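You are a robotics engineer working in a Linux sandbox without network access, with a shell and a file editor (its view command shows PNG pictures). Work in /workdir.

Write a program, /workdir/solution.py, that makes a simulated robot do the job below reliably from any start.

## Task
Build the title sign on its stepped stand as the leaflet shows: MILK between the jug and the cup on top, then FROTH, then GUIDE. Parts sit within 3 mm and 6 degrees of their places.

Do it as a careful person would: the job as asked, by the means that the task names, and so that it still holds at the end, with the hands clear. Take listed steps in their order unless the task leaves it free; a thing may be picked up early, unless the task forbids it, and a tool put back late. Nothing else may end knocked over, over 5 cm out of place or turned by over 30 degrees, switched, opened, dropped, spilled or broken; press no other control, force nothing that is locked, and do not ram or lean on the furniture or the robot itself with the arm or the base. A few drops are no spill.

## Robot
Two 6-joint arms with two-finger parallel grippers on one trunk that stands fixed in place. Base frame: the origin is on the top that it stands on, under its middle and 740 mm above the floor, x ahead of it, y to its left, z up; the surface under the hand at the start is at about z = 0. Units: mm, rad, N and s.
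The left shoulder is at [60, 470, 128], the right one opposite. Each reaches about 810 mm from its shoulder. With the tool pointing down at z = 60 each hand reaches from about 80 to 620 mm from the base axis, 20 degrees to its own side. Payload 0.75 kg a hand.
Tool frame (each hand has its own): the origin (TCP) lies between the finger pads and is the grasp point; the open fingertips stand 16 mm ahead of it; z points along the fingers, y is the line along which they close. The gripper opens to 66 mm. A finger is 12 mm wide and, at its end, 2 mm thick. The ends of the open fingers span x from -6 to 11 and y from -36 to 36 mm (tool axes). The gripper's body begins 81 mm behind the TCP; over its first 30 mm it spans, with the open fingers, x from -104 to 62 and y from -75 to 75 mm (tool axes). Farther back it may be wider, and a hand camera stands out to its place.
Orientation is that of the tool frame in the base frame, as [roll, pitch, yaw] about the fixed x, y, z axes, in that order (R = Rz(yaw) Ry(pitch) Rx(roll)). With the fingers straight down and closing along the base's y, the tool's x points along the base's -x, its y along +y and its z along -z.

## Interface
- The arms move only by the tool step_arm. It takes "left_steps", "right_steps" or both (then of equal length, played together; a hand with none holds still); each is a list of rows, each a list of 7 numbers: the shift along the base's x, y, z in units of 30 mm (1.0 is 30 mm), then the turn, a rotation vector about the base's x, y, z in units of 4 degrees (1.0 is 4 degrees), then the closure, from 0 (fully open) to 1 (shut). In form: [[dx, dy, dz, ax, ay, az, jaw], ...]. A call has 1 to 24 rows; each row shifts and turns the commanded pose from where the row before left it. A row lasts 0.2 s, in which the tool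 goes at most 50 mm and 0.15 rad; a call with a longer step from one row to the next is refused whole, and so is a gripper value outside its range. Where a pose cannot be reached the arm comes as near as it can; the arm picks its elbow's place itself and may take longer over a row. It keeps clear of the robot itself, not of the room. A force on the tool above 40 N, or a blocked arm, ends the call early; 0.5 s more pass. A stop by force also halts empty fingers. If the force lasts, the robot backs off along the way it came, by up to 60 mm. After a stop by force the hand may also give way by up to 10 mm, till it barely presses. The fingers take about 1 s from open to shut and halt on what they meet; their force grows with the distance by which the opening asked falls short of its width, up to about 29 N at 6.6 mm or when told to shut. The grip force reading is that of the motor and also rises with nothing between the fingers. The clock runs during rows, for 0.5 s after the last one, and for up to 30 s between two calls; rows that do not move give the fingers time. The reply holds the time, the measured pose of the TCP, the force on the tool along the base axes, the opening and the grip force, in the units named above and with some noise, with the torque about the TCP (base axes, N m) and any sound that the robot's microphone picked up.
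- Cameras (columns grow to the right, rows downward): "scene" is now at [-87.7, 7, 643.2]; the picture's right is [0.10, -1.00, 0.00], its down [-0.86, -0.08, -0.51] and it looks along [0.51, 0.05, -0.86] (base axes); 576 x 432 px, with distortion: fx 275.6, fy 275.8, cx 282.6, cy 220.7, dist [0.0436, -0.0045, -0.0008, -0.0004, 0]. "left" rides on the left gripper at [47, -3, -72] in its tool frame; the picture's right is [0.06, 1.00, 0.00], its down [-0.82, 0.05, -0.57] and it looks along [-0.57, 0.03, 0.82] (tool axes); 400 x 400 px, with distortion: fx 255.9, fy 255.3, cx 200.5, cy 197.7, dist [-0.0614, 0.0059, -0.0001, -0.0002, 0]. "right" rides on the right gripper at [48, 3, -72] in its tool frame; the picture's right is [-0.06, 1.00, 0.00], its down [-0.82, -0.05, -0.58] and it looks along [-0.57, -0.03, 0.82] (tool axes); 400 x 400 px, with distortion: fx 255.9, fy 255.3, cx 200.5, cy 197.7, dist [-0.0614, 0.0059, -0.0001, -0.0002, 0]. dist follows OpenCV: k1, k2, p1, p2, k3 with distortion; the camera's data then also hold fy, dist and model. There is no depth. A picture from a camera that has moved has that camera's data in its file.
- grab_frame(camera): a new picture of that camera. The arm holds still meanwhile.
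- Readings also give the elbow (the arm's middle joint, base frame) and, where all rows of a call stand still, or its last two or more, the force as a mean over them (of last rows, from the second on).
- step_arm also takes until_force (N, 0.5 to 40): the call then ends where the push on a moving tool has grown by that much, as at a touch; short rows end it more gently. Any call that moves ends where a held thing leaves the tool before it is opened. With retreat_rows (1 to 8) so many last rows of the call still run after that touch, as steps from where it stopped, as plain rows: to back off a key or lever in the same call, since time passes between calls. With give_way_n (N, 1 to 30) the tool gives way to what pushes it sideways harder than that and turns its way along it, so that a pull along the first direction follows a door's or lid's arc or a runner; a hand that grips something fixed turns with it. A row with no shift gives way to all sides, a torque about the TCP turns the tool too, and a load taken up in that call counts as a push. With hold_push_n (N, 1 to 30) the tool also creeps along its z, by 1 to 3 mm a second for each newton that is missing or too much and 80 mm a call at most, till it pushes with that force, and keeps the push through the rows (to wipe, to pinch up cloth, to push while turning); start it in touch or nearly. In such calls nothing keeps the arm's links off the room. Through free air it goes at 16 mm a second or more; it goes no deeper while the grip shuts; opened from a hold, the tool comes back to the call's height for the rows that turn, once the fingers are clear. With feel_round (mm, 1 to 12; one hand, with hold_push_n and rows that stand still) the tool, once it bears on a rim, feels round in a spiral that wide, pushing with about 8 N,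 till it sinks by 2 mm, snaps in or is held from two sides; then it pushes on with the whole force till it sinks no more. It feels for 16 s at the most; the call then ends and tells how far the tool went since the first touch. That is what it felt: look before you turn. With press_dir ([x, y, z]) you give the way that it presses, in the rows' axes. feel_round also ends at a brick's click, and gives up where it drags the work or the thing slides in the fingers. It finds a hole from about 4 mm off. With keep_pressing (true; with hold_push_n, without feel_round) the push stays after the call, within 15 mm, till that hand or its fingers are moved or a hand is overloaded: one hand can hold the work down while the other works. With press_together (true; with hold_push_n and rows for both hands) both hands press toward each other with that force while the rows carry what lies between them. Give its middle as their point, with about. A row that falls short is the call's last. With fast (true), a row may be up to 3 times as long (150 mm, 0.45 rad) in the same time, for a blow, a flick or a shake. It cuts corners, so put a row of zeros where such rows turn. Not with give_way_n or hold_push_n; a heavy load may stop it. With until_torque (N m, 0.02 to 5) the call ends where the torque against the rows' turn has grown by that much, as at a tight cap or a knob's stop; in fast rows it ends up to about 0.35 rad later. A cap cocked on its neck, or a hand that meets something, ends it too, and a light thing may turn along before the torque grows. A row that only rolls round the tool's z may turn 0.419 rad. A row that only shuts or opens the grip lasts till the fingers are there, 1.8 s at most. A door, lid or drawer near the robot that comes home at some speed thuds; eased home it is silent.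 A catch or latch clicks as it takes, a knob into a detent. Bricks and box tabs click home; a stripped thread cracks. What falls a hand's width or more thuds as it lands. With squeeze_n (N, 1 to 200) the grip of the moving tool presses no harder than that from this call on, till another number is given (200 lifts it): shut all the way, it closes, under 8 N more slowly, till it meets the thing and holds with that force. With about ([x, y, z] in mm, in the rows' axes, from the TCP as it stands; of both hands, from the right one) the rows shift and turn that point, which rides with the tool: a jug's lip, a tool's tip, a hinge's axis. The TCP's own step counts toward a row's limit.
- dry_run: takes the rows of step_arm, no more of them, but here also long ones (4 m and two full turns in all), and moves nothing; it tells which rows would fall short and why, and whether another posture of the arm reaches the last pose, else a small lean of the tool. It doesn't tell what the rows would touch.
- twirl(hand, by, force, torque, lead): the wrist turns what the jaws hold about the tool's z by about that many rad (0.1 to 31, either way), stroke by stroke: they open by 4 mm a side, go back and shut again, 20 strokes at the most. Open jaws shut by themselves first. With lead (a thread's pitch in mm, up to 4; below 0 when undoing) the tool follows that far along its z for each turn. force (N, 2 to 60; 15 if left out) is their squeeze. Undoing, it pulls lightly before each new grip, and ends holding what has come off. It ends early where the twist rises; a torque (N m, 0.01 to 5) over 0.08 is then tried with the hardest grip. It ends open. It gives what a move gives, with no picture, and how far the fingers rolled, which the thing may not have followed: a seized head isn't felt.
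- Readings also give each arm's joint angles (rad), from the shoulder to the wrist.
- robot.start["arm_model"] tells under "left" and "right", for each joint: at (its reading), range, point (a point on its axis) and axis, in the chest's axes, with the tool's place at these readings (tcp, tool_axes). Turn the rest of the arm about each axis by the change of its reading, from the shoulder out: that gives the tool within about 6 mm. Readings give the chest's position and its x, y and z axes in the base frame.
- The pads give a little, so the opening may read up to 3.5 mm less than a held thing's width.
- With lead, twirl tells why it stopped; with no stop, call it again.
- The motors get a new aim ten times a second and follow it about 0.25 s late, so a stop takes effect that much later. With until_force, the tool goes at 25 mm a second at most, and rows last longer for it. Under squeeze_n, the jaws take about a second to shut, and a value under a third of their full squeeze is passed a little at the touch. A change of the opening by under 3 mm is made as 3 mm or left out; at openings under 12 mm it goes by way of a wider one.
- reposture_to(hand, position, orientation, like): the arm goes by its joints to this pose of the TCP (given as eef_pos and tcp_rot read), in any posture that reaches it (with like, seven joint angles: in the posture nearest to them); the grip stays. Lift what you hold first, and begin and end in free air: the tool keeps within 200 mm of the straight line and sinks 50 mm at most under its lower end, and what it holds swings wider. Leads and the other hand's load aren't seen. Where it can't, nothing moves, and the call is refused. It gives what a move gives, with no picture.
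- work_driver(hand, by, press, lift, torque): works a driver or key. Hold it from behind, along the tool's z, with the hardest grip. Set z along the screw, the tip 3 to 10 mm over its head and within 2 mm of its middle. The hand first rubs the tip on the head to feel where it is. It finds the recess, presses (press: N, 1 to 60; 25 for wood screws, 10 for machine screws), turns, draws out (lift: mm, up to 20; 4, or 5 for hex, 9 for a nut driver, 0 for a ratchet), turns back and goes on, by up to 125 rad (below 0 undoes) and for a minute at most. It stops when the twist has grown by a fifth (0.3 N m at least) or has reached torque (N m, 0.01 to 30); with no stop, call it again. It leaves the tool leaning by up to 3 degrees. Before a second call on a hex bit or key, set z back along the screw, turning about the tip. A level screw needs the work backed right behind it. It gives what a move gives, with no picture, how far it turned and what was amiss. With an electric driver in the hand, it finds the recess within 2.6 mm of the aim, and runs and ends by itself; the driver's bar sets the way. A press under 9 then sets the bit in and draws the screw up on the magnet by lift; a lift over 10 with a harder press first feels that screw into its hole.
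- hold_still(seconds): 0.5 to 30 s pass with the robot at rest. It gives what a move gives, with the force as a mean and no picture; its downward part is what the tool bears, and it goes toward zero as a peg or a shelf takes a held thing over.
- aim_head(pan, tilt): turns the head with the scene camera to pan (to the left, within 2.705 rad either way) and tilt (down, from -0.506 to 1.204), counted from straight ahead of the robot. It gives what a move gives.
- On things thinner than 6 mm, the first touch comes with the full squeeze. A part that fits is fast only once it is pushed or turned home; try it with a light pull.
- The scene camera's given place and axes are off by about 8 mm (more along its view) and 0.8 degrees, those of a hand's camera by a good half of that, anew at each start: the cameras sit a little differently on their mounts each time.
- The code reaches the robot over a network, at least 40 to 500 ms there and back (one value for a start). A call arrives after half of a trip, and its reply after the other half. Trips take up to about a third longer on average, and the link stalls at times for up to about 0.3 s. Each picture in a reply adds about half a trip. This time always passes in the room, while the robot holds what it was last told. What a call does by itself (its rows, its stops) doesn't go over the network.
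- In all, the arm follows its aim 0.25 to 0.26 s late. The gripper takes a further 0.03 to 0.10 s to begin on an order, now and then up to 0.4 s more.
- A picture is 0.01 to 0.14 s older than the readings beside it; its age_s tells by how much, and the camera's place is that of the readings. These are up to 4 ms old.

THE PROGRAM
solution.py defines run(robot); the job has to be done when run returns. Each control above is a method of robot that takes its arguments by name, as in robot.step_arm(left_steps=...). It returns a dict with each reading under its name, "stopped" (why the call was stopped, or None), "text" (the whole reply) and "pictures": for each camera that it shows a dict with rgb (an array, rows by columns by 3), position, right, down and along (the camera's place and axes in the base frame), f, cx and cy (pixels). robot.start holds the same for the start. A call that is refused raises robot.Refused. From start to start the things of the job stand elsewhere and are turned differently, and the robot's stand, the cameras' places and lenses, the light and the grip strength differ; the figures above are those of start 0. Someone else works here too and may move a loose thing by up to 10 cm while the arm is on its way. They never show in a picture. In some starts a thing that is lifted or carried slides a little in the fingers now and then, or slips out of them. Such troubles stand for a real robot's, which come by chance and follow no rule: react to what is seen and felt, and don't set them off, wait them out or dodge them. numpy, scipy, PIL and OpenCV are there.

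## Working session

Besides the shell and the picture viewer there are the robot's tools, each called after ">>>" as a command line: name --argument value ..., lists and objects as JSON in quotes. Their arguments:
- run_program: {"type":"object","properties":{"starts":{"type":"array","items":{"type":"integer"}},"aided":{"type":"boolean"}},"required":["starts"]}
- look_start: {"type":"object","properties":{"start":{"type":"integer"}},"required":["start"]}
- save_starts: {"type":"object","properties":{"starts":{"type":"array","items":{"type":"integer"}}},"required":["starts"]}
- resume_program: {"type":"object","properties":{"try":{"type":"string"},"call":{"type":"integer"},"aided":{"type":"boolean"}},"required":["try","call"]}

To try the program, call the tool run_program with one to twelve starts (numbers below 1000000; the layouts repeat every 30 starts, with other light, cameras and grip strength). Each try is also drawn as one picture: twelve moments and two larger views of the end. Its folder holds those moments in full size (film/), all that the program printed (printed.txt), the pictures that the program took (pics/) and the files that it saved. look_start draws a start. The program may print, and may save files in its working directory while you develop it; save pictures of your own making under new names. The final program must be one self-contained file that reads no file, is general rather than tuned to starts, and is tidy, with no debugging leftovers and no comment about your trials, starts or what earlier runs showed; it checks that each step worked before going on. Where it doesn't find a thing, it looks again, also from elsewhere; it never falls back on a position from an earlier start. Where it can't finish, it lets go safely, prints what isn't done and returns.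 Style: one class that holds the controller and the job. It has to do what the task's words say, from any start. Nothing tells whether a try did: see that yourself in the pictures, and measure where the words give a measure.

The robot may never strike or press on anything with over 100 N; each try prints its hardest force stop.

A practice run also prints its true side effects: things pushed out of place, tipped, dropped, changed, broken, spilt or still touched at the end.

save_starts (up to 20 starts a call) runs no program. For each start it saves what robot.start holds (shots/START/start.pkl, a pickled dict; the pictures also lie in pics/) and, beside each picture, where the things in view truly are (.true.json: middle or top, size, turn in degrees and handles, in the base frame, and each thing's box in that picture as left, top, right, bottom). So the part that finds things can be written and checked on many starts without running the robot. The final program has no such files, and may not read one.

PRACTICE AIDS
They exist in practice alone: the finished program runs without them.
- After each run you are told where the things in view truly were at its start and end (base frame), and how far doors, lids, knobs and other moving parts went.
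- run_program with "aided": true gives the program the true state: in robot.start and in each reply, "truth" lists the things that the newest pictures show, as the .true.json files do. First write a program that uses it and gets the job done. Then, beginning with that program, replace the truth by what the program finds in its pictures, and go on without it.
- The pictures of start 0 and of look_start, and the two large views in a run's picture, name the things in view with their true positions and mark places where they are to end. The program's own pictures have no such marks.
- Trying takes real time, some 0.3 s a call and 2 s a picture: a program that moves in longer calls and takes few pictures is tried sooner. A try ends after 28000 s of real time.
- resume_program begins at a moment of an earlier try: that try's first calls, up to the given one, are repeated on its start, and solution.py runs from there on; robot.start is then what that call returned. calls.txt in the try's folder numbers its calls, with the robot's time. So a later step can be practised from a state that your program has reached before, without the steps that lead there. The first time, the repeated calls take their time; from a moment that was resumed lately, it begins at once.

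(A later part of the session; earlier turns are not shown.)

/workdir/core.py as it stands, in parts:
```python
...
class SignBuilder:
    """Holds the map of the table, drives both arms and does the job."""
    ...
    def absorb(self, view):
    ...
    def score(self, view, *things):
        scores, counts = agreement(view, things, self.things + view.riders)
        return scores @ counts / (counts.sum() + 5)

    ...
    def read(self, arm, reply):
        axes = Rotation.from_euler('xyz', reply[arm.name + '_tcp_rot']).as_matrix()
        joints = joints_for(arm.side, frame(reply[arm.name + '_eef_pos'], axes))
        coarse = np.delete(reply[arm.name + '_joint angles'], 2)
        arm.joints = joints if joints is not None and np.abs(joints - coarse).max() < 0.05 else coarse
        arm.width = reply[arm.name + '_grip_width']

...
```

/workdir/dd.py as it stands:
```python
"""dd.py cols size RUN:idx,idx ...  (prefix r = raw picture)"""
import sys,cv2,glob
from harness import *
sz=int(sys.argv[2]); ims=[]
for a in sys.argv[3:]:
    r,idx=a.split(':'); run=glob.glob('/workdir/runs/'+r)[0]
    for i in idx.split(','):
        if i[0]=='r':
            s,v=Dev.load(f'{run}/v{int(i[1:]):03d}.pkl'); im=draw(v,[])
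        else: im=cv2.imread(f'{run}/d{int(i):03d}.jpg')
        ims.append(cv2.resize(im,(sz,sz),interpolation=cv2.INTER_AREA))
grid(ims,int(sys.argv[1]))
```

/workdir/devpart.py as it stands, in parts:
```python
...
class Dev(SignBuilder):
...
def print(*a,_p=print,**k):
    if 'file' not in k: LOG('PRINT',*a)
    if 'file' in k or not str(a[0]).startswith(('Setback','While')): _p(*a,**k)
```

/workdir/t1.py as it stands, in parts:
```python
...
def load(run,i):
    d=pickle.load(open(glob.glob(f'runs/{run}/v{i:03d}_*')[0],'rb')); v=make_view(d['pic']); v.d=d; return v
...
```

```bash
cd /workdir && grep -n "" runs/032_start248/log.txt | sed -n 1,400p | cut -c1-200 | awk 'NR>150 && NR<330'
```

```text
151:  view 46 l take c154 t361 sc 0.78 [ 0.1  0.  -0.2 -0.  -0.1 -0.1] low: rack 0.44/50
152:     held 0.66 [ 0.1 -0.2 -0.3 -0.3 -0.  -0.1]
153:     held 0.75 [-0.2 -0.  -0.2 -0.   0.1  0.1]
154:     settle [ 0.1 -0.1  1.5] 1
155:     press1 [-0. -0. -4.] -> [ 0.6 -1.9  2.  -0.3 -0.1  0.3]
156:  view 48 l release c163 t382 sc 0.72 [ 0.3 -0.4  0.7 -0.  -0.  -0. ] low:
157:     confirm I 0.68 -> 0.68 own 0.68
158:PLAN c163 t382 (0, 2) I right final cost 4.0 f1 lean 30 at [-2.  0. 27.] cpu 1.1
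159:     take I right (215 -2 11 y0 t0) w12 cost 4.0 
160:  view 49 r take c168 t401 sc 0.85 [-1.  -0.3  0.4  0.  -0.   0. ] low:
161:     confirm I 0.81 -> 0.81 own 0.81
162:     settle [ 1.  -0.2 -0.8] 1
163:  view 50 r take c170 t403 sc 0.83 [ 0.1 -1.5  0.3  0.1  0.   0.1] low:
164:     confirm I 0.81 -> 0.81 own 0.81
165:     settle [ 0.  -0.7  0.1] 1
166:     settle [ 0.4 -0.4 -0.9] 2
167:     shut 10.6
168:     held 0.81 [ 0.1 -0.1 -1.7 -0.2  0.2 -0.2]
169:  view 52 r check c178 t417 sc 0.82 [-0.2 -0.1 -0.4 -0.  -0.  -0. ] low:
170:     held 0.74 [ 0.2  0.   0.2 -0.   0.  -0.1]
171:     confirm rail6 0.81 -> 0.81 own 0.83
172:  view 53 r check c180 t419 sc 0.82 [-0.1 -0.2 -0.  -0.1  0.  -0.1] low:
173:     held 0.68 [ 0.2 -0.   0.1 -0.  -0.1 -0.1]
174:     confirm rail6 0.81 -> 0.81 own 0.83
175:     settle [ 1.5 -1.1 -0.7] 4
176:     press3 [ 2.6 -2.6  3.6] -> [ 1.4 -1.5  5.8  3.3  3.2  0.1]
177:     press1 [ 0.  0. -2.] -> [ 0.4  0.1  0.4  0.3 -0.1 -0.2]
178:  view 54 r insert_piece c187 t432 sc 0.73 [-0.2  0.2 -0.3 -0.   0.1 -0. ] low:
179:  view 55 r release c191 t439 sc 0.77 [-0.1  0.1  0.2 -0.1  0.   0. ] low:
180:     misfit I 0.82 [0. 0. 0. 0. 0. 0.] False
181:PLAN c191 t439 (0, 3) L right final cost 4.4 f1 lean 20 at [-10.   0.  27.] cpu 0.7
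182:     take L right (444 -296 20 y-90 t0) w12 cost 4.3 
183:  view 56 r take c193 t443 sc 0.71 [ 0.2 -0.1  0.   0.1  0.   0. ] low:
184:     confirm L 0.75 -> 0.75 own 0.75
185:     settle [-0.6 -0.1 -0.1] 1
186:  view 57 r take c195 t446 sc 0.71 [ 0.3 -0.4  0.6  0.1  0.1  0. ] low:
187:     confirm L 0.76 -> 0.76 own 0.76
188:     settle [-0.7  0.4  3.1] 0
189:     settle [-1.7 -1.2 -1. ] 4
190:     shut 10.6
191:  view 58 r take c202 t455 sc 0.72 [-0.2  0.6 -0.4 -0.   0.  -0. ] low:
192:     held 0.79 [-0.2  0.3 -0.1  0.5  0.7  0.4]
193:  view 59 r check c204 t459 sc 0.74 [-0.1  0.3  0.  -0.  -0.  -0. ] low: stand 0.49/127
194:     held 0.59 [-0.   0.  -0.  -0.1  0.  -0.1]
195:     confirm stand 0.74 -> 0.74 own 0.47
196:  view 60 r check c206 t463 sc 0.75 [-0.1  0.3 -0.2 -0.  -0.  -0. ] low:
197:     held 0.65 [ 0.1 -0.   0.   0.1 -0.  -0.1]
198:     confirm rail6 0.75 -> 0.75 own 0.80
199:  view 61 r check c208 t466 sc 0.78 [-0.  -0.1  0.2 -0.1  0.   0. ] low:
200:     held 0.70 [ 0.  -0.   0.  -0.1  0.   0.1]
201:     confirm rail6 0.79 -> 0.79 own 0.76
202:     settle [-0.7  0.  -0.5] 1
203:     press3 [ 2.6 -2.6  3.6] -> [ 0.9 -1.6  6.7  3.6  3.4  0.2]
204:     press1 [ 0.  0. -2.] -> [-0.6  0.1  0.9  0.3  0.4  0.1]
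205:  view 62 r insert_piece c212 t475 sc 0.79 [-0.1  0.   0.1  0.   0.   0. ] low:
206:  view 63 r release c216 t480 sc 0.73 [-0.1 -0.1 -0.2 -0.1  0.   0. ] low:
207:     misfit L 0.84 [ 0.  0. -0. -0. -0. -0.] False
208:PLAN c216 t480 (0, 1) M right final cost 2.5 f1 lean 30 at [ 8.  0. 27.] cpu 0.6
209:     take M right (443 -342 21 y-90 t0) w12 cost 2.0 
210:  view 64 r take c218 t485 sc 0.71 [ 0.3 -0.1 -0.3  0.2  0.1  0. ] low:
211:     confirm M 0.72 -> 0.72 own 0.72
212:     settle [-1.5  0.6 -0.5] 1
213:  view 65 r take c220 t487 sc 0.70 [-0.  -0.2  0.   0.2  0.   0. ] low:
214:     confirm M 0.67 -> 0.67 own 0.67
215:     settle [0.7 0.2 1. ] 2
216:     settle [ 0.9 -0.5 -1. ] 2
217:     shut 11.0
218:  view 66 r take c227 t497 sc 0.70 [ 0.1  0.3 -0.3  0.1  0.   0. ] low: I 0.44/29
219:     held 0.73 [ 0.4 -0.1 -0.4 -0.2  0.1 -0.1]
220:  view 67 r check c229 t502 sc 0.79 [ 0.1 -0.1  0.2 -0.1  0.   0. ] low:
221:     held 0.80 [-0.1 -0.  -0.2  0.  -0.2  0. ]
222:     confirm stand 0.83 -> 0.83 own 0.70
223:  view 68 r check c231 t505 sc 0.80 [-0.  -0.3  0.2 -0.1  0.   0. ] low:
224:     held 0.81 [ 0.7  0.   0.1  0.  -0.3 -0. ]
225:     confirm rail6 0.80 -> 0.80 own 0.80
226:  view 69 r check c233 t508 sc 0.78 [ 0.  -0.   0.2 -0.1  0.1 -0. ] low:
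227:     held 0.76 [-0.2  0.2  0.   0.2  0.2 -0.1]
228:     confirm rail6 0.77 -> 0.77 own 0.76
229:     settle [0.2 0.3 0.8] 0
230:     press3 [ 2.6 -2.6  3.6] -> [ 1.6 -1.3  5.7  3.4  3.5 -0.2]
231:     press1 [ 0. -0. -2.] -> [ 0.  -0.2  0.2  0.   0.3  0.1]
232:  view 70 r insert_piece c236 t515 sc 0.76 [-0.2  0.2 -0.1 -0.1 -0.1 -0. ] low:
233:  view 71 r release c240 t522 sc 0.74 [-0.  -0.1  0.1 -0.1  0.   0. ] low:
234:     misfit M 0.87 [-0.  0.  0. -0.  0. -0.] False
235:PLAN c240 t522 (0, 4) K left spot (215 0 11 y0 t0) cost 16.5 f-1 lean 0 at [-10.   0.  24.] cpu 1.6
236:     take K left (433 152 20 y-67 t0) w12 cost 1.9 
237:  view 72 l take c243 t534 sc 0.71 [-0.1 -0.2  0.4 -0.   0.1 -0. ] low: stand 0.18/87
238:     confirm K 0.76 -> 0.76 own 0.76
239:     settle [-0.3  0.7  1.4] 1
240:  view 73 l take c245 t536 sc 0.72 [-0.  -0.2  0.7  0.1  0.  -0. ] low: stand 0.20/90
241:     confirm K 0.78 -> 0.78 own 0.78
242:     settle [-0.  -0.9 -0.7] 1
243:     settle [ 0.2 -0.2 -0.1] 1
244:     shut 11.4
245:  view 74 l take c250 t543 sc 0.71 [ 0.1  0.  -0.2  0.   0.  -0. ] low: stand 0.15/60
246:     held 0.66 [ 0.6  0.2 -1.5  0.3  0.4 -0.1]
247:  view 75 l set_down c252 t548 sc 0.76 [ 0.1  0.1  0.3  0.3  0.  -0.1] low:
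248:     held 0.77 [ 0.  -0.   0.1  0.  -0.   0.1]
249:     settle [ 0.6 -0.1 -1.1] 1
250:     press1 [-0.  0. -4.] -> [ 0.2 -1.   0.1 -0.1 -0.4  0.2]
251:  view 76 l release c258 t558 sc 0.77 [-0.1  0.1  0.1  0.2 -0.  -0. ] low:
252:     confirm K 0.70 -> 0.70 own 0.70
253:PLAN c258 t558 (0, 4) K right final cost 2.6 f1 lean 10 at [-2.  0. 24.] cpu 0.7
254:     take K right (216 -1 11 y-0 t0) w12 cost 2.5 
255:  view 77 r take c262 t573 sc 0.65 [-0.4  0.1 -0.2  0.1  0.   0.1] low:
256:     confirm K 0.63 -> 0.63 own 0.63
257:     settle [ 0.7  1.  -0. ] 2
258:  view 78 r take c265 t576 sc 0.75 [-0.3  0.2 -0.2 -0.   0.1  0.2] low:
259:     confirm K 0.72 -> 0.72 own 0.72
260:     settle [ 0.7 -1.7  0.5] 1
261:     settle [-0.4  1.   0.5] 2
262:     shut 11.4
263:     held 0.75 [-0.4 -0.3 -0.1 -0.8  0.2 -0.5]
264:  view 80 r check c273 t590 sc 0.74 [ 0.2 -0.1 -0.1  0.   0.   0. ] low: stand 0.38/112
265:     held 0.67 [-0.2  0.1 -0.1  0.  -0.   0.1]
266:     confirm stand 0.74 -> 0.74 own 0.36
267:  view 81 r check c275 t594 sc 0.73 [-0.  0. -0.  0.  0. -0.] low:
268:     held 0.73 [ 0.   0.   0.   0.1 -0.  -0. ]
269:     confirm rail6 0.74 -> 0.74 own 0.82
270:  view 82 r check c277 t596 sc 0.72 [ 0.  -0.1  0.2  0.  -0.1  0. ] low:
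271:     held 0.76 [ 0.  -0.   0.  -0.   0.  -0.1]
272:     confirm rail6 0.72 -> 0.72 own 0.75
273:     settle [-0.5 -0.4  0.5] 2
274:     press3 [ 2.6 -2.6  3.6] -> [ 1.4 -1.2  5.3  3.3  3.1 -0.3]
275:     press1 [ 0. -0. -2.] -> [ 0.9 -0.6 -0.2 -0.1  0.1 -0.2]
276:  view 83 r insert_piece c282 t607 sc 0.79 [ 0.   0.3 -0.1 -0.1 -0.   0. ] low:
277:  view 84 r release c286 t612 sc 0.72 [ 0.   0.3  0.1 -0.   0.1  0.1] low:
278:     misfit K 0.74 [ 0.  0.  0. -0. -0. -0.] False
279:PLAN c286 t612 (0, 0) jug right final cost 6.9 f1 lean 38 at [-6.  0. 27.] cpu 0.5
280:     take jug right (316 -378 11 y-7 t0) w12 cost 3.5 
281:  view 85 r take c288 t618 sc 0.95 [ 0.6  0.4 -0.1 -0.1  0.   0.1] low:
282:     confirm jug 0.90 -> 0.90 own 0.90
283:     settle [-0.1  0.1 -0.1] 2
284:  view 86 r take c291 t622 sc 0.89 [ 0.2  0.3  0.1 -0.1  0.   0.1] low:
285:     confirm jug 0.86 -> 0.86 own 0.86
286:     settle [-0.2  1.5 -0.8] 1
287:     settle [-0.7 -0.3 -0. ] 1
288:     shut 10.6
289:     held 0.74 [-0.2  0.   0.4 -0.   0.6 -0.1]
290:  view 88 r check c298 t636 sc 0.70 [-0.1  0.2 -0.1  0.   0.1  0. ] low:
291:     held 0.75 [ 0.2 -0.  -0.1  0.1 -0.5  0. ]
292:     confirm stand 0.70 -> 0.70 own 0.00
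293:  view 89 r check c300 t638 sc 0.71 [-0.3 -0.  -0.2 -0.1 -0.   0. ] low:
294:     held 0.76 [-0.1 -0.   0.  -0.   0.2  0.1]
295:     confirm rail6 0.75 -> 0.75 own 0.65
296:  view 90 r check c302 t641 sc 0.71 [-0.1  0.  -0.1  0.   0.  -0. ] low:
297:     held 0.71 [-0.2 -0.   0.  -0.   0.1 -0. ]
298:     confirm rail6 0.68 -> 0.68 own 0.55
299:     settle [ 0.1  0.5 -0.6] 3
300:     press3 [ 2.6 -2.6  3.6] -> [ 0.9 -1.3  7.6  3.7  3.3  0.1]
301:     press1 [-0. -0. -2.] -> [-0.4 -0.4 -0.2  0.2 -0.   0. ]
302:  view 91 r insert_piece c308 t652 sc 0.81 [-0.2  0.3 -0.1 -0.1  0.1 -0. ] low:
303:  view 92 r release c312 t659 sc 0.74 [ 0.  -0.   0.  -0.1 -0.  -0. ] low:
304:     misfit jug 0.83 [ 0. -0.  0. -0. -0.  0.] False
305:PLAN c312 t659 (0, 5) cup right final cost 10.9 f1 lean 38 at [-2.  0. 21.] cpu 0.8
306:     take cup right (288 -490 11 y76 t0) w12 cost 5.6 
307:  view 93 r take c315 t670 sc 0.84 [-0.3  0.1  0.2 -0.  -0.  -0.1] low:
308:     confirm cup 0.80 -> 0.80 own 0.80
309:     settle [1.  1.2 1.2] 1
310:  view 94 r take c317 t672 sc 0.81 [-0.1 -0.2  0.3 -0.  -0.1 -0.1] low:
311:     confirm cup 0.79 -> 0.79 own 0.79
312:     settle [ 0.6 -0.2 -0.4] 1
313:     settle [-0.7 -0.6  0.1] 1
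314:     shut 11.0
315:     held 0.58 [ 0.1 -0.1 -0.3 -0.3  0.2 -0.1]
316:  view 96 r check c325 t689 sc 0.74 [-0.1  0.   0.1 -0.   0.  -0.1] low:
317:     held 0.54 [ 0.1  0.1  0.2  0.2  0.2 -0.2]
318:     confirm stand 0.73 -> 0.73 own 0.70
319:  view 97 r check c327 t693 sc 0.80 [ 0.3 -0.   0.2  0.   0.  -0.1] low:
320:     held 0.51 [ 0.3 -0.1  0.  -0.1 -0.3  0. ]
321:     confirm rail6 0.79 -> 0.79 own 0.79
322:  view 98 r check c329 t696 sc 0.74 [ 0.2 -0.3  0.  -0.   0.   0. ] low:
323:     held 0.53 [ 0.2 -0.   0.  -0.  -0.2 -0. ]
324:     confirm rail6 0.73 -> 0.73 own 0.65
325:     settle [-0.1  0.1  0.1] 0
326:     press3 [ 2.6 -2.6  3.6] -> [ 1.3 -0.9  6.7  3.8  3.6  0.1]
327:     press1 [ 0.  0. -2.] -> [ 0.3  1.   0.1  0.1  0.3 -0.4]
328:  view 99 r insert_piece c332 t703 sc 0.73 [ 0.3  0.1 -0.   0.  -0.  -0.1] low: stand 0.46/70
329:  view 100 r release c336 t711 sc 0.70 [-0.1 -0.1 -0.  -0.   0.  -0. ] low: M 0.33/26
```

```bash
cd /workdir && python dd.py 3 520 '032_start248:r92,r96,r97,r98,r99,r100' && grep -n "" runs/032_start248/log.txt | cut -c1-200 | awk 'NR>=329 && NR<400'; sed -n 305,340p runs/032_start248/calls.txt | cut -c1-160
```

```text
329:  view 100 r release c336 t711 sc 0.70 [-0.1 -0.1 -0.  -0.   0.  -0. ] low: M 0.33/26
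330:     misfit cup 0.77 [ 0. -0.  0.  0. -0. -0.] False
331:PLAN c336 t711 (1, 2) O right final cost 3.1 f1 lean 0 at [10.  0. 27.] cpu 0.9
332:     take O right (443 -388 21 y-90 t0) w12 cost 3.1 
333:  view 101 r take c338 t716 sc 0.71 [ 0.3 -0.1 -0.1  0.2  0.1  0.1] low:
334:     confirm O 0.76 -> 0.76 own 0.76
335:     settle [-0.2 -0.2  0.4] 1
336:  view 102 r take c340 t718 sc 0.73 [-0.2 -0.2  0.1  0.2 -0.   0. ] low:
337:     confirm O 0.82 -> 0.82 own 0.82
338:     settle [-0.6  1.8  0.2] 1
339:     settle [ 0.8  0.1 -0. ] 1
340:     shut 11.0
341:  view 103 r take c345 t725 sc 0.68 [ 0.1  0.1 -0.5  0.   0.   0. ] low:
342:     held 0.73 [-0.1 -0.2  0.2 -0.3  0.   0.1]
343:  view 104 r check c347 t730 sc 0.67 [-0.1 -0.1  0.3 -0.1  0.1  0. ] low: rail6 0.49/96
344:     held 0.59 [-0.  -0.1 -0.  -0.1  0.2  0.1]
345:     confirm stand 0.66 -> 0.66 own 0.59
346:  view 105 r check c349 t732 sc 0.73 [ 0.1 -0.1  0.3 -0.1 -0.1 -0. ] low: rail6 0.50/53
347:     held 0.77 [-0.   0.   0.1  0.   0.1  0.1]
348:     confirm rail5 0.71 -> 0.71 own 0.57
349:  view 106 r check c351 t735 sc 0.72 [ 0.2  0.1  0.2 -0.1 -0.1 -0.1] low:
350:     held 0.74 [ 0.5 -0.4  0.2 -0.6 -0.8 -0. ]
351:     confirm rail5 0.72 -> 0.72 own 0.65
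352:PRINT Setback: something is in the way of the hand
353:  view 107 h head_survey c356 t746 sc 0.73 [-0.3  0.1 -0.  -0.   0.  -0. ] low: M 0.20/63
354:  view 108 h head_survey c358 t748 sc 0.74 [-0.3  0.3 -0.2 -0.   0.  -0.1] low: M 0.25/61
355:  view 109 h head_survey c360 t752 sc 0.73 [ 0.9 -0.1  0.4  0.  -0.   0. ] low: M 0.25/72
356:  view 110 r recover c361 t752 sc 0.70 [-0.  -0.4  0.   0.3 -0.  -0. ] low:
357:     held 0.75 [ 0.8  0.1 -0.2  0.2 -1.3  0.1]
358:PLAN c361 t752 (1, 2) O right final cost 10.0 f1 lean 0 at [10.  0. 25.] cpu 0.3
359:  view 111 r check c363 t758 sc 0.66 [ 0.   0.   0.1 -0.   0.   0. ] low: rail6 0.49/96
360:     held 0.63 [ 0.2  0.   0.1  0.1 -0.5  0. ]
361:     confirm stand 0.65 -> 0.65 own 0.63
362:  view 112 r check c365 t762 sc 0.72 [ 0.  -0.  -0.1 -0.1 -0.  -0. ] low: rail6 0.50/53
363:     held 0.76 [ 0.1  0.   0.4  0.  -0.1  0. ]
364:     confirm rail5 0.71 -> 0.71 own 0.53
365:  view 113 r check c367 t764 sc 0.71 [ 0.1  0.2  0.2 -0.1 -0.1 -0.1] low:
366:     held 0.73 [ 0.4 -0.2  0.2 -0.3 -0.5 -0.2]
367:     confirm rail5 0.70 -> 0.70 own 0.55
368:PRINT Setback: something is in the way of the hand
369:  view 114 h head_survey c372 t775 sc 0.73 [ 0.1  0.1 -0.2 -0.  -0.  -0. ] low: M 0.22/62
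370:  view 115 h head_survey c374 t778 sc 0.74 [-0.3  0.1 -0.2 -0.   0.  -0. ] low: M 0.25/60
371:  view 116 h head_survey c376 t781 sc 0.73 [ 0.7 -0.2  0.2  0.  -0.   0. ] low: M 0.24/72
372:  view 117 r recover c377 t781 sc 0.69 [-0.1 -0.3 -0.1  0.2 -0.  -0. ] low:
373:     held 0.73 [ 0.5  0.1 -0.2  0.1 -0.7  0.1]
374:PLAN c377 t781 (1, 2) O right spot (215 0 11 y0 t0) cost 15.3 f1 lean 0 at [ 9.  0. 25.] cpu 1.2
375:     held 0.72 [-0.2  0.1 -0.4  0.1  0.3  0.1]
376:     settle [ 0.5 -0.1  0.8] 1
377:     press1 [-0.  0. -4.] -> [ 1.6  0.5  0.3  0.2 -0.1  0.1]
378:  view 119 r release c386 t802 sc 0.72 [-0.  -0.3  0.   0.  -0.   0. ] low:
379:     confirm O 0.68 -> 0.68 own 0.68
380:PLAN c386 t802 (1, 2) O right final cost 3.3 f-1 lean 0 at [-10.   0.  27.] cpu 0.6
381:     take O right (216 0 11 y1 t0) w12 cost 3.1 
382:  view 120 r take c389 t811 sc 0.77 [0.  0.6 0.3 0.1 0.1 0. ] low:
383:     confirm O 0.73 -> 0.73 own 0.73
384:     settle [-0.5 -0.1 -1.5] 1
385:  view 121 r take c391 t813 sc 0.78 [-0.  -0.   0.2  0.1  0.1 -0. ] low:
386:     confirm O 0.76 -> 0.76 own 0.76
387:     settle [-0.7 -0.2  2.2] 0
388:     settle [0.3 0.9 0.6] 1
389:     shut 11.0
390:  view 122 r take c395 t819 sc 0.79 [ 0.   0.3 -0.   0.1 -0.  -0. ] low:
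391:     held 0.84 [-0.3 -0.5 -0.  -0.8  0.   0.1]
392:  view 123 r check c397 t824 sc 0.62 [-0.2  0.1  0.2  0.   0.1  0. ] low: M 0.07/73
393:     held 0.63 [-0.1  0.   0.4 -0.  -0.1  0.1]
394:     confirm stand 0.61 -> 0.61 own 0.50
395:  view 124 r check c399 t827 sc 0.66 [ 0.1  0.1 -0.1 -0.   0.1  0.1] low: M 0.01/33
396:     held 0.79 [ 0.1  0.   0.2  0.1 -0.1 -0.2]
397:     confirm rail5 0.65 -> 0.65 own 0.67
398:  view 125 r check c401 t830 sc 0.68 [ 0.   0.3 -0.4  0.1  0.1  0.1] low: rail6 0.48/48 M 0.07/44
399:     held 0.73 [ 0.6 -0.2  0.2 -0.4 -0.8 -0. ]
305 646.0 s step_arm
306 649.6 s step_arm
307 652.3 s step_arm
308 652.6 s grab_frame
309 654.7 s step_arm
310 656.8 s step_arm
311 659.0 s step_arm
312 659.4 s grab_frame
313 666.9 s step_arm
314 670.1 s step_arm
315 670.5 s grab_frame
316 672.3 s step_arm
317 672.6 s grab_frame
318 674.0 s step_arm
319 675.3 s step_arm
320 676.9 s step_arm
321 679.1 s step_arm
322 679.4 s grab_frame
323 685.9 s step_arm
324 689.4 s step_arm
325 689.7 s grab_frame
326 693.3 s step_arm
327 693.6 s grab_frame
328 696.1 s step_arm
329 696.4 s grab_frame
330 700.7 s step_arm
331 703.3 s step_arm
332 703.7 s grab_frame
333 706.6 s step_arm
334 708.9 s step_arm
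335 710.7 s step_arm
336 711.0 s grab_frame
337 715.5 s step_arm
338 715.8 s grab_frame
339 717.8 s step_arm
340 718.1 s grab_frame
```

View /workdir/tmp/a.png

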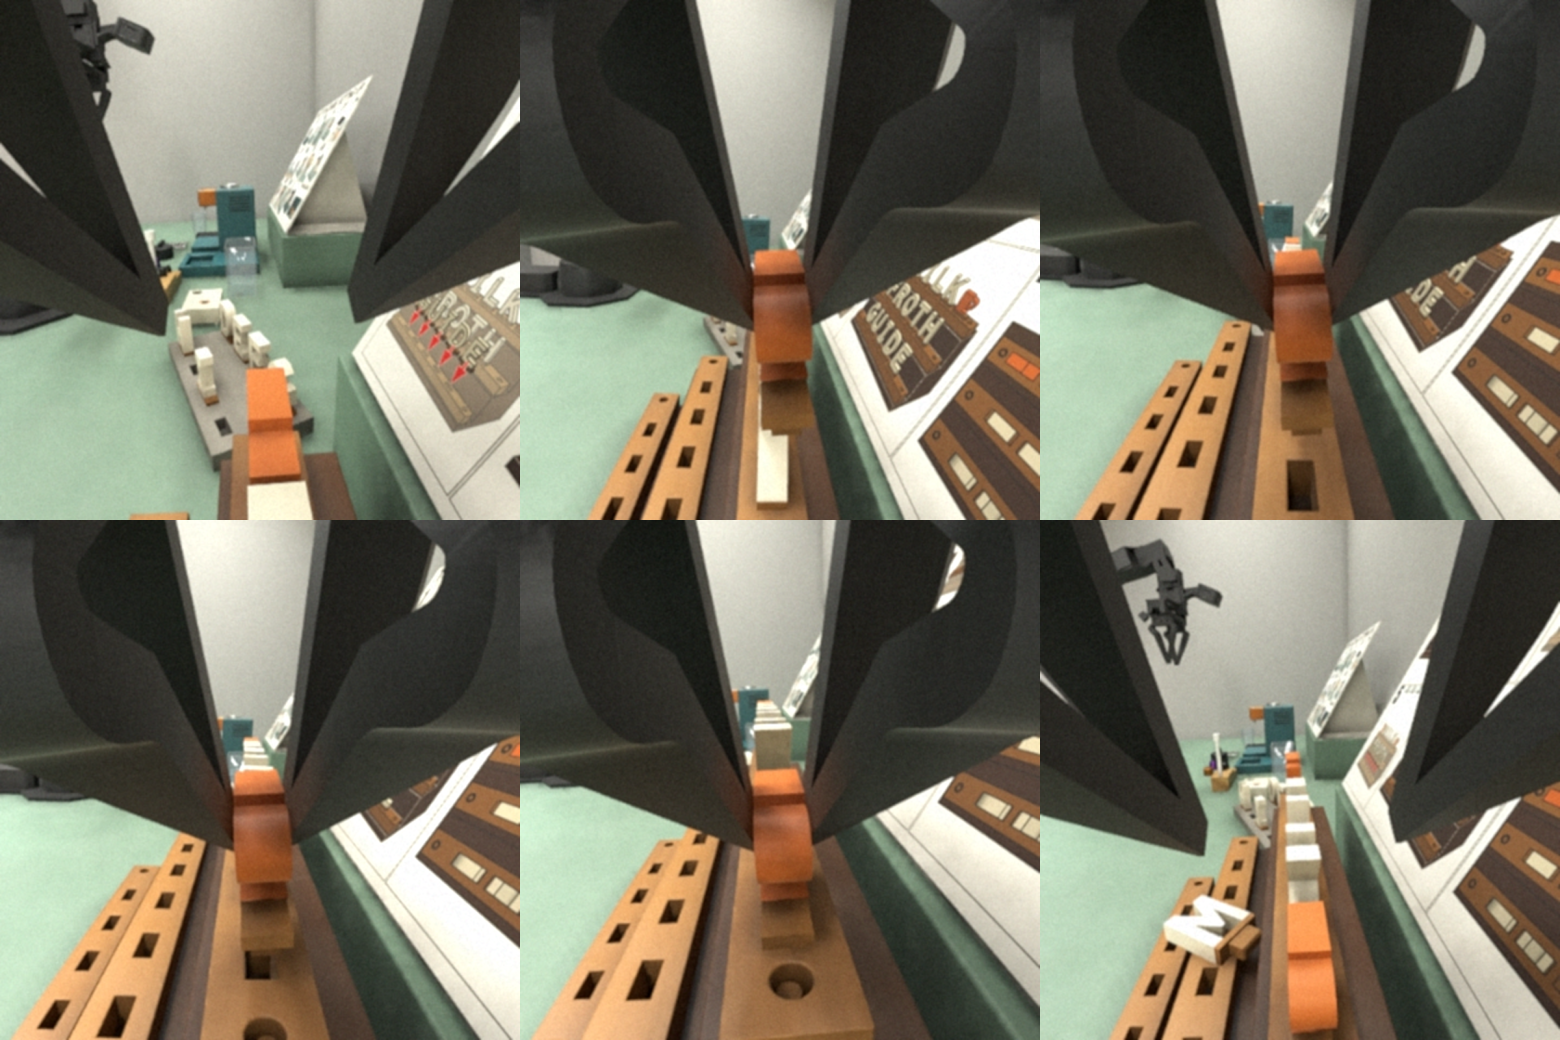

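```bash
cd /workdir && cat harness.py main_full.py && cat > t60.py <<'EOF'
import sys,glob,re
from harness import *
rows=[]
for run in sorted(glob.glob('runs/032_*')):
    L=open(run+'/log.txt').read().split('\n')
    ids=[int(l.split()[1]) for l in L if re.match(r'\s+view \d+ h ',l)]
    groups=[]
    for i in ids:
        if groups and groups[-1][-1]==i-1 and len(groups[-1])<3: groups[-1].append(i)
        else: groups.append([i])
    for g in groups:
        sc={}
        for i in g:
            s,v=Dev.load(f'{run}/v{i:03d}.pkl')
            if len(s.placed)<4: break
            SignBuilder.absorb(s,v)
            for seat,p in s.placed.items():
                sc.setdefault((seat,p.kind),[]).append(s.score(v,p))
        if sc:
            m=sorted((max(x),k[1]) for k,x in sc.items())
            print(run[5:],g[0],len(sc),' '.join('%s %.2f'%(k,x) for x,k in m[:5]),flush=True)
EOF
timeout 550 python t60.py
```

```text
from core import *
import core
exec(open('/workdir/devpart.py').read())
core.grips_for=grips_for; core.make_view=make_view
import glob,types
def kind_of(name):
    if name.startswith('letter'): return name[-1].upper()
    for k,v in (('jug','jug'),('cup picture','cup'),('five-slot','rail5'),('six-slot','rail6'),('sign stand','stand'),('rack','rack')):
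        if k in name: return v
def truth_things(items):
    out=[]
    for t in items:
        k=kind_of(t['name'])
        if not k or t['size'][0] not in(34,280,284,188): continue
        c=np.array(t['centre']); R=turn(z=t['yaw'])@turn(x=t['tilt'] if t['tilt']>60 else 0)
        if k in GLYPHS: P=frame(c)@R@shift(z=(11-t['size'][2]/2))
        else: P=level(c[0],c[1],t['foot_top_z'][0],t['yaw'])
        out.append((k,P))
    return out
def seed(n):
    st=pickle.load(open('/workdir/shots/%d/start.pkl'%n,'rb')); s=Dev(types.SimpleNamespace(start=st,calls=0,time=0,dry_run=lambda **k:{'text':''})); seen=[]
    for f in glob.glob('/workdir/shots/%d/pics/*.true.json'%n):
        d=json.load(open(f))
        for k,P in truth_things(d['things']):
            if all(apart(P,Q)[0]>3 for _,Q in seen): seen.append((k,P))
    for names in ('DEFGHIIK','LMO_TU__'):
        k,P=next((k,P) for k,P in seen if k in names and k!='I' and len(k)==1)
        R=P@inv(shift(*RACK_SEATS[names.index(k)],20)); R[2,3]=0
        seen.append(('rack',R))
        for k,q in zip(names.replace('O_','OR' if not any(k=='R' for k,_ in seen) and n%3 else 'O_'),RACK_SEATS):
            if k!='_' and all(apart(R@shift(*q,20),Q)[0]>8 for _,Q in seen): seen.append((k,R@shift(*q,20)))
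    for k,P in seen: SignBuilder.put_on_map(s,make_thing(k,P),P,1,1)
    v=make_view(st['pictures']['scene']); learn_table_tint(s.head,v); sc,P=s.locate_leaflet(v); SignBuilder.put_on_map(s,make_thing('leaflet',P),P,1,1)
    return s,v
def run(robot):
    s=Dev(Link(robot))
    try: s.build()
    except Exception: print(traceback.format_exc()[-900:])
    s.dump('end'); print('t',s.robot.time,'calls',s.robot.calls,'views',s.n,'cpu %.0f'%time.process_time())
032_start222 203 19 rail5 0.60 I 0.60 cup 0.61 rail5 0.62 I 0.64
032_start224 180 19 T 0.58 jug 0.61 I 0.63 rail5 0.64 cup 0.65
032_start225 183 19 I 0.69 I 0.69 cup 0.70 T 0.71 O 0.71
032_start228 194 19 jug 0.59 cup 0.60 T 0.61 rail5 0.61 I 0.62
032_start229 203 19 I 0.59 rail5 0.59 I 0.61 T 0.64 cup 0.65
032_start233 198 19 cup 0.55 I 0.58 T 0.61 rail5 0.61 I 0.63
032_start234 196 19 I 0.60 jug 0.62 I 0.63 E 0.64 G 0.64
032_start235 103 8 I 0.65 jug 0.68 rail6 0.70 L 0.70 K 0.72
032_start235 108 8 I 0.66 jug 0.67 L 0.69 rail6 0.72 K 0.73
032_start235 209 19 I 0.62 rail5 0.63 T 0.66 rail6 0.66 O 0.67
032_start236 147 13 T 0.65 cup 0.68 jug 0.70 I 0.70 rail6 0.72
032_start236 201 19 T 0.62 E 0.66 cup 0.68 jug 0.68 I 0.68
032_start237 187 19 rail5 0.59 T 0.59 jug 0.59 I 0.61 cup 0.62
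032_start240 180 19 jug 0.57 T 0.59 I 0.60 cup 0.62 G 0.62
032_start248 107 9 M 0.23 K 0.63 cup 0.65 L 0.66 rail5 0.68
032_start248 114 9 M 0.23 K 0.62 I 0.65 L 0.65 cup 0.66
032_start248 126 9 M 0.23 L 0.65 K 0.65 I 0.66 cup 0.67
032_start248 149 10 M 0.24 I 0.65 L 0.66 K 0.66 cup 0.66
032_start248 159 10 M 0.27 L 0.64 K 0.64 cup 0.65 I 0.67
032_start248 201 13 M 0.24 K 0.62 T 0.62 I 0.65 cup 0.65
032_start248 208 13 M 0.22 rail5 0.57 T 0.61 K 0.63 cup 0.65
032_start248 220 13 M 0.22 T 0.62 K 0.64 cup 0.65 L 0.66
032_start248 230 13 M 0.23 T 0.64 rail5 0.64 cup 0.65 K 0.65
032_start248 242 13 M 0.25 rail5 0.58 T 0.59 K 0.65 L 0.65
032_start248 249 13 M 0.23 rail5 0.57 T 0.59 K 0.63 L 0.65
032_start248 308 18 M 0.25 I 0.61 T 0.62 K 0.64 L 0.65
032_start248 317 17 I 0.57 T 0.60 L 0.64 I 0.65 K 0.65
032_start248 325 17 I 0.60 rail5 0.62 K 0.63 T 0.64 cup 0.64
032_start248 349 19 I 0.59 T 0.61 rail5 0.61 rail5 0.64 I 0.65
```

```bash
cd /workdir && for r in runs/032_*; do echo $r; grep -n "PRINT\|inspect" $r/log.txt | cut -c1-120 | head -12; done; cat runs/031_*/printed.txt 2>/dev/null | head; ls runs/031_start212; python --version
```

```text
runs/032_start222
32: inspect orange [ 508. -297.   31.] 2.2
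33:  view 12 r inspect c33 t99 sc 0.68 [-0.4 -0.1  0.4 -0.1  0.   0. ] low:
35:  view 13 r inspect c35 t107 sc 0.73 [-0.3  0.1 -0.1  0.1 -0.1 -0.2] low:
39: inspect white [ 527. -370.   17.] 2.0
40:  view 14 r inspect c37 t116 sc 0.81 [-0.1  0.1 -0.2  0.1 -0.1  0.1] low:
42:  view 15 r inspect c39 t124 sc 0.79 [-0.2 -1.1 -0.  -0.1  0.2  0.2] low:
46: inspect orange [ 132. -324.   21.] 2.0
47:  view 16 r inspect c41 t134 sc 0.96 [ 0.2  0.6  0.6 -0.1  0.3 -0. ] low:
49:  view 17 r inspect c43 t141 sc 0.92 [-0.2 -0.   0.5  0.   0.1  0. ] low:
696:PRINT The sign is built.
697:PRINT t 1301.1 calls 750 views 210 cpu 219
runs/032_start224
32: inspect orange [ 514. -297.   17.] 2.5
34:  view 13 r inspect c35 t101 sc 0.60 [-0.3 -0.4  0.2  0.1 -0.  -0.1] low:
38: inspect orange [ 251. -434.   19.] 2.5
39:  view 14 r inspect c37 t111 sc 0.71 [-0.4  0.4 -0.1  0.2 -0.1  0.1] low:
41:  view 15 r inspect c39 t119 sc 0.82 [-0.1  0.1 -0.9  0.2  0.1  0.1] low:
45: inspect white [ 379. -428.   18.] 1.9
46:  view 16 r inspect c41 t127 sc 0.72 [-0.3  0.2 -0.1 -0.   0.   0. ] low:
48:  view 17 r inspect c43 t134 sc 0.79 [ 0.1 -0.  -0.1  0.   0.   0. ] low:
59:PRINT Setback: the rail5 is not where it was
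611:PRINT The sign is built.
612:PRINT t 1122.9 calls 669 views 187 cpu 194
runs/032_start225
32: inspect orange [ 236. -389.   20.] 2.4
33:  view 12 r inspect c32 t106 sc 0.79 [-0.1  0.4  0.1 -0.   0.   0. ] low:
35:  view 13 r inspect c34 t116 sc 0.79 [-0.7 -0.2 -0.4  0.1  0.2  0.2] low:
39: inspect orange [ 517. -486.   16.] 2.5
44: inspect white [ 518. -413.   25.] 1.9
45:  view 16 r inspect c41 t146 sc 0.77 [ 0.2  0.1  0.   0.   0.1 -0. ] low:
47:  view 17 r inspect c43 t152 sc 0.87 [-0.1 -0.1  0.1  0.  -0.   0. ] low:
635:PRINT The sign is built.
636:PRINT t 1394.0 calls 719 views 190 cpu 203
runs/032_start228
33: inspect orange [ 327. -313.   20.] 2.5
34:  view 12 r inspect c32 t90 sc 0.87 [ 0.   0.5  0.   0.1 -0.   0.1] low:
36:  view 13 r inspect c34 t100 sc 0.80 [-0.3 -0.7 -0.1  0.1  0.   0.1] low:
40: inspect orange [ 389. -473.   17.] 2.4
41:  view 14 r inspect c37 t116 sc 0.87 [ 0.1 -0.3 -0.4 -0.   0.  -0. ] low:
43:  view 15 r inspect c39 t122 sc 0.87 [0.2 0.1 0.1 0.  0.  0.1] low:
666:PRINT The sign is built.
667:PRINT t 1167.8 calls 670 views 201 cpu 203
runs/032_start229
32: inspect orange [ 328. -332.   19.] 2.3
33:  view 12 r inspect c33 t93 sc 0.82 [-0.1  0.7 -0.1  0.2  0.1 -0. ] low:
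35:  view 13 r inspect c35 t103 sc 0.77 [-0.5 -0.1 -0.2  0.1  0.1 -0.1] low: H 0.46/38
39: inspect orange [ 482. -484.   16.] 2.4
40:  view 14 r inspect c37 t116 sc 0.68 [ 0.  -0.7  0.6  0.2  0.1 -0. ] low:
42:  view 15 r inspect c39 t125 sc 0.80 [-0.2  0.5  0.2  0.2  0.1  0. ] low:
46: inspect white [ 408. -491.   17.] 2.0
47:  view 16 r inspect c42 t138 sc 0.69 [ 0.1  0.7 -0.1  0.1 -0.1 -0.1] low:
49:  view 17 r inspect c44 t146 sc 0.75 [ 0.   0.3  0.   0.   0.1 -0.1] low: rack 0.45/29
695:PRINT The sign is built.
696:PRINT t 1268.0 calls 702 views 210 cpu 218
runs/032_start233
32: inspect orange [ 282. -277.   20.] 2.5
33:  view 12 r inspect c33 t96 sc 0.80 [-1.   0.7 -0.4  0.1  0.1  0. ] low:
35:  view 13 r inspect c35 t106 sc 0.80 [-0.7 -0.5 -0.6  0.2  0.2  0.2] low:
39: inspect orange [ 659. -422.   15.] 2.3
40:  view 14 r inspect c37 t120 sc 0.70 [ 0.3  0.7  0.2 -0.1  0.   0. ] low:
42:  view 15 r inspect c39 t127 sc 0.65 [-0.4 -0.4  0.3 -0.1  0.1  0.1] low:
46: inspect white [ 416. -484.   17.] 1.8
47:  view 16 r inspect c42 t138 sc 0.74 [ 0.1 -0.2 -0.4 -0.   0.2  0.1] low:
49:  view 17 r inspect c44 t145 sc 0.75 [-0.4 -0.4 -0.   0.1 -0.1 -0.1] low:
683:PRINT The sign is built.
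684:PRINT t 1299.0 calls 682 views 205 cpu 218
runs/032_start234
32: inspect orange [ 392. -188.   19.] 2.5
33:  view 12 r inspect c33 t100 sc 0.69 [-1.7 -1.2 -0.4 -0.1  0.4  0.2] low:
35:  view 13 r inspect c35 t110 sc 0.75 [-0.2  0.  -0.2  0.1  0.2  0.1] low:
39: inspect orange [ 388. -292.   19.] 2.5
40:  view 14 r inspect c37 t120 sc 0.76 [ 0.3 -0.  -0.6  0.   0.1  0.1] low:
42:  view 15 r inspect c39 t128 sc 0.73 [0.1 0.4 0.5 0.  0.1 0.1] low:
46: inspect white [ 283. -362.   19.] 1.7
47:  view 16 r inspect c41 t136 sc 0.75 [-0.   0.   0.2  0.   0.1 -0. ] low:
49:  view 17 r inspect c43 t141 sc 0.74 [ 0.1 -0.   0.1 -0.   0.1  0.1] low:
117:PRINT Setback: the rail6 is not where it was
662:PRINT The sign is built.
663:PRINT t 1276.5 calls 820 views 203 cpu 231
runs/032_start235
32: inspect orange [ 274. -328.   20.] 2.5
33:  view 12 r inspect c34 t103 sc 0.69 [-0.6  0.5  0.2  0.  -0.2  0. ] low:
35:  view 13 r inspect c36 t114 sc 0.76 [-0.5 -0.3 -0.4  0.1  0.1  0.2] low:
39: inspect white [ 543. -507.   16.] 2.0
40:  view 14 r inspect c39 t130 sc 0.75 [ 0.6  0.3 -0.3 -0.1  0.1  0.1] low:
42:  view 15 r inspect c41 t135 sc 0.71 [ 0.6  0.4 -0.1 -0.1 -0.1 -0. ] low:
46: inspect orange [231. 615.  17.] 2.2
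52: inspect orange [304. 597.   4.] 0.7
91:PRINT Setback: the rail5 is not where it was
334: inspect orange [ 299. -344.   20.] 2.5
335:  view 106 r inspect c354 t782 sc 0.64 [ 0.1 -0.1 -0.2  0.1 -0.1  0. ] low: stand 0.37/221
337:  view 107 r inspect c356 t797 sc 0.61 [ 0.1  0.2 -0.1 -0.   0.   0. ] low: stand 0.49/311 rail6 0.47/156
runs/032_start236
32: inspect orange [ 600. -344.   16.] 2.5
34:  view 13 r inspect c35 t104 sc 0.64 [-0.1  0.2 -0.  -0.  -0.1 -0. ] low:
38: inspect orange [ 517. -441.   17.] 2.5
39:  view 14 r inspect c37 t114 sc 0.74 [-0.4  0.6 -0.4  0.   0.1  0.1] low:
41:  view 15 r inspect c39 t122 sc 0.75 [-0.  -0.1  0.1  0.   0.2  0.1] low:
45: inspect white [ 465. -470.   24.] 2.0
46:  view 16 r inspect c41 t129 sc 0.72 [ 0.2 -0.   0.3 -0.   0.   0. ] low:
48:  view 17 r inspect c43 t135 sc 0.76 [ 0.   0.  -0.  -0.   0.1 -0. ] low:
510:PRINT Setback: the H does not go into its slot
694:PRINT The sign is built.
695:PRINT t 1266.0 calls 749 views 208 cpu 219
runs/032_start237
33: inspect orange [145. -52.  23.] 2.5
34:  view 12 r inspect c34 t102 sc 0.90 [-0.5 -0.6 -0.3  0.1  0.1  0.2] low:
36:  view 13 r inspect c36 t113 sc 0.96 [-0.1 -0.3 -0.1  0.2  0.1  0.1] low:
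40: inspect orange [  44. -141.   24.] 2.2
41:  view 14 r inspect c38 t123 sc 0.78 [ 0.2 -0.2 -0.1  0.1  0.   0. ] low:
646:PRINT The sign is built.
647:PRINT t 1292.4 calls 640 views 194 cpu 196
runs/032_start240
33: inspect orange [ 295. -192.   21.] 2.5
34:  view 12 r inspect c33 t93 sc 0.76 [-0.1  0.2 -0.   0.1 -0.1 -0. ] low:
36:  view 13 r inspect c35 t104 sc 0.73 [-0.6 -0.8 -1.1  0.1  0.2  0.2] low: E 0.33/32 H 0.43/36
40: inspect orange [ 277. -301.   20.] 2.5
41:  view 14 r inspect c37 t115 sc 0.79 [ 0.3 -0.  -0.1 -0.   0.1 -0. ] low:
43:  view 15 r inspect c39 t124 sc 0.76 [-0.1 -0.2 -0.2 -0.   0.  -0. ] low:
618:PRINT The sign is built.
619:PRINT t 1163.1 calls 594 views 187 cpu 196
runs/032_start248
32: inspect orange [ 312. -378.   18.] 2.4
33:  view 12 r inspect c32 t103 sc 0.78 [-0.1  0.7 -0.2  0.1 -0.  -0. ] low:
35:  view 13 r inspect c34 t114 sc 0.74 [-0.4  0.1 -0.1  0.3  0.1 -0. ] low:
39: inspect orange [ 295. -502.   18.] 2.4
40:  view 14 r inspect c37 t133 sc 0.82 [-0.2 -0.1 -0.3  0.   0.  -0. ] low:
42:  view 15 r inspect c39 t139 sc 0.79 [-0.3 -0.3 -0.1  0.1  0.  -0.1] low:
46: inspect white [ 539. -543.   15.] 2.0
352:PRINT Setback: something is in the way of the hand
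368:PRINT Setback: something is in the way of the hand
401:PRINT Setback: something is in the way of the hand
417:PRINT Setback: something is in the way of the hand
473:PRINT Setback: something is in the way of the hand
Python 3.13.15
```

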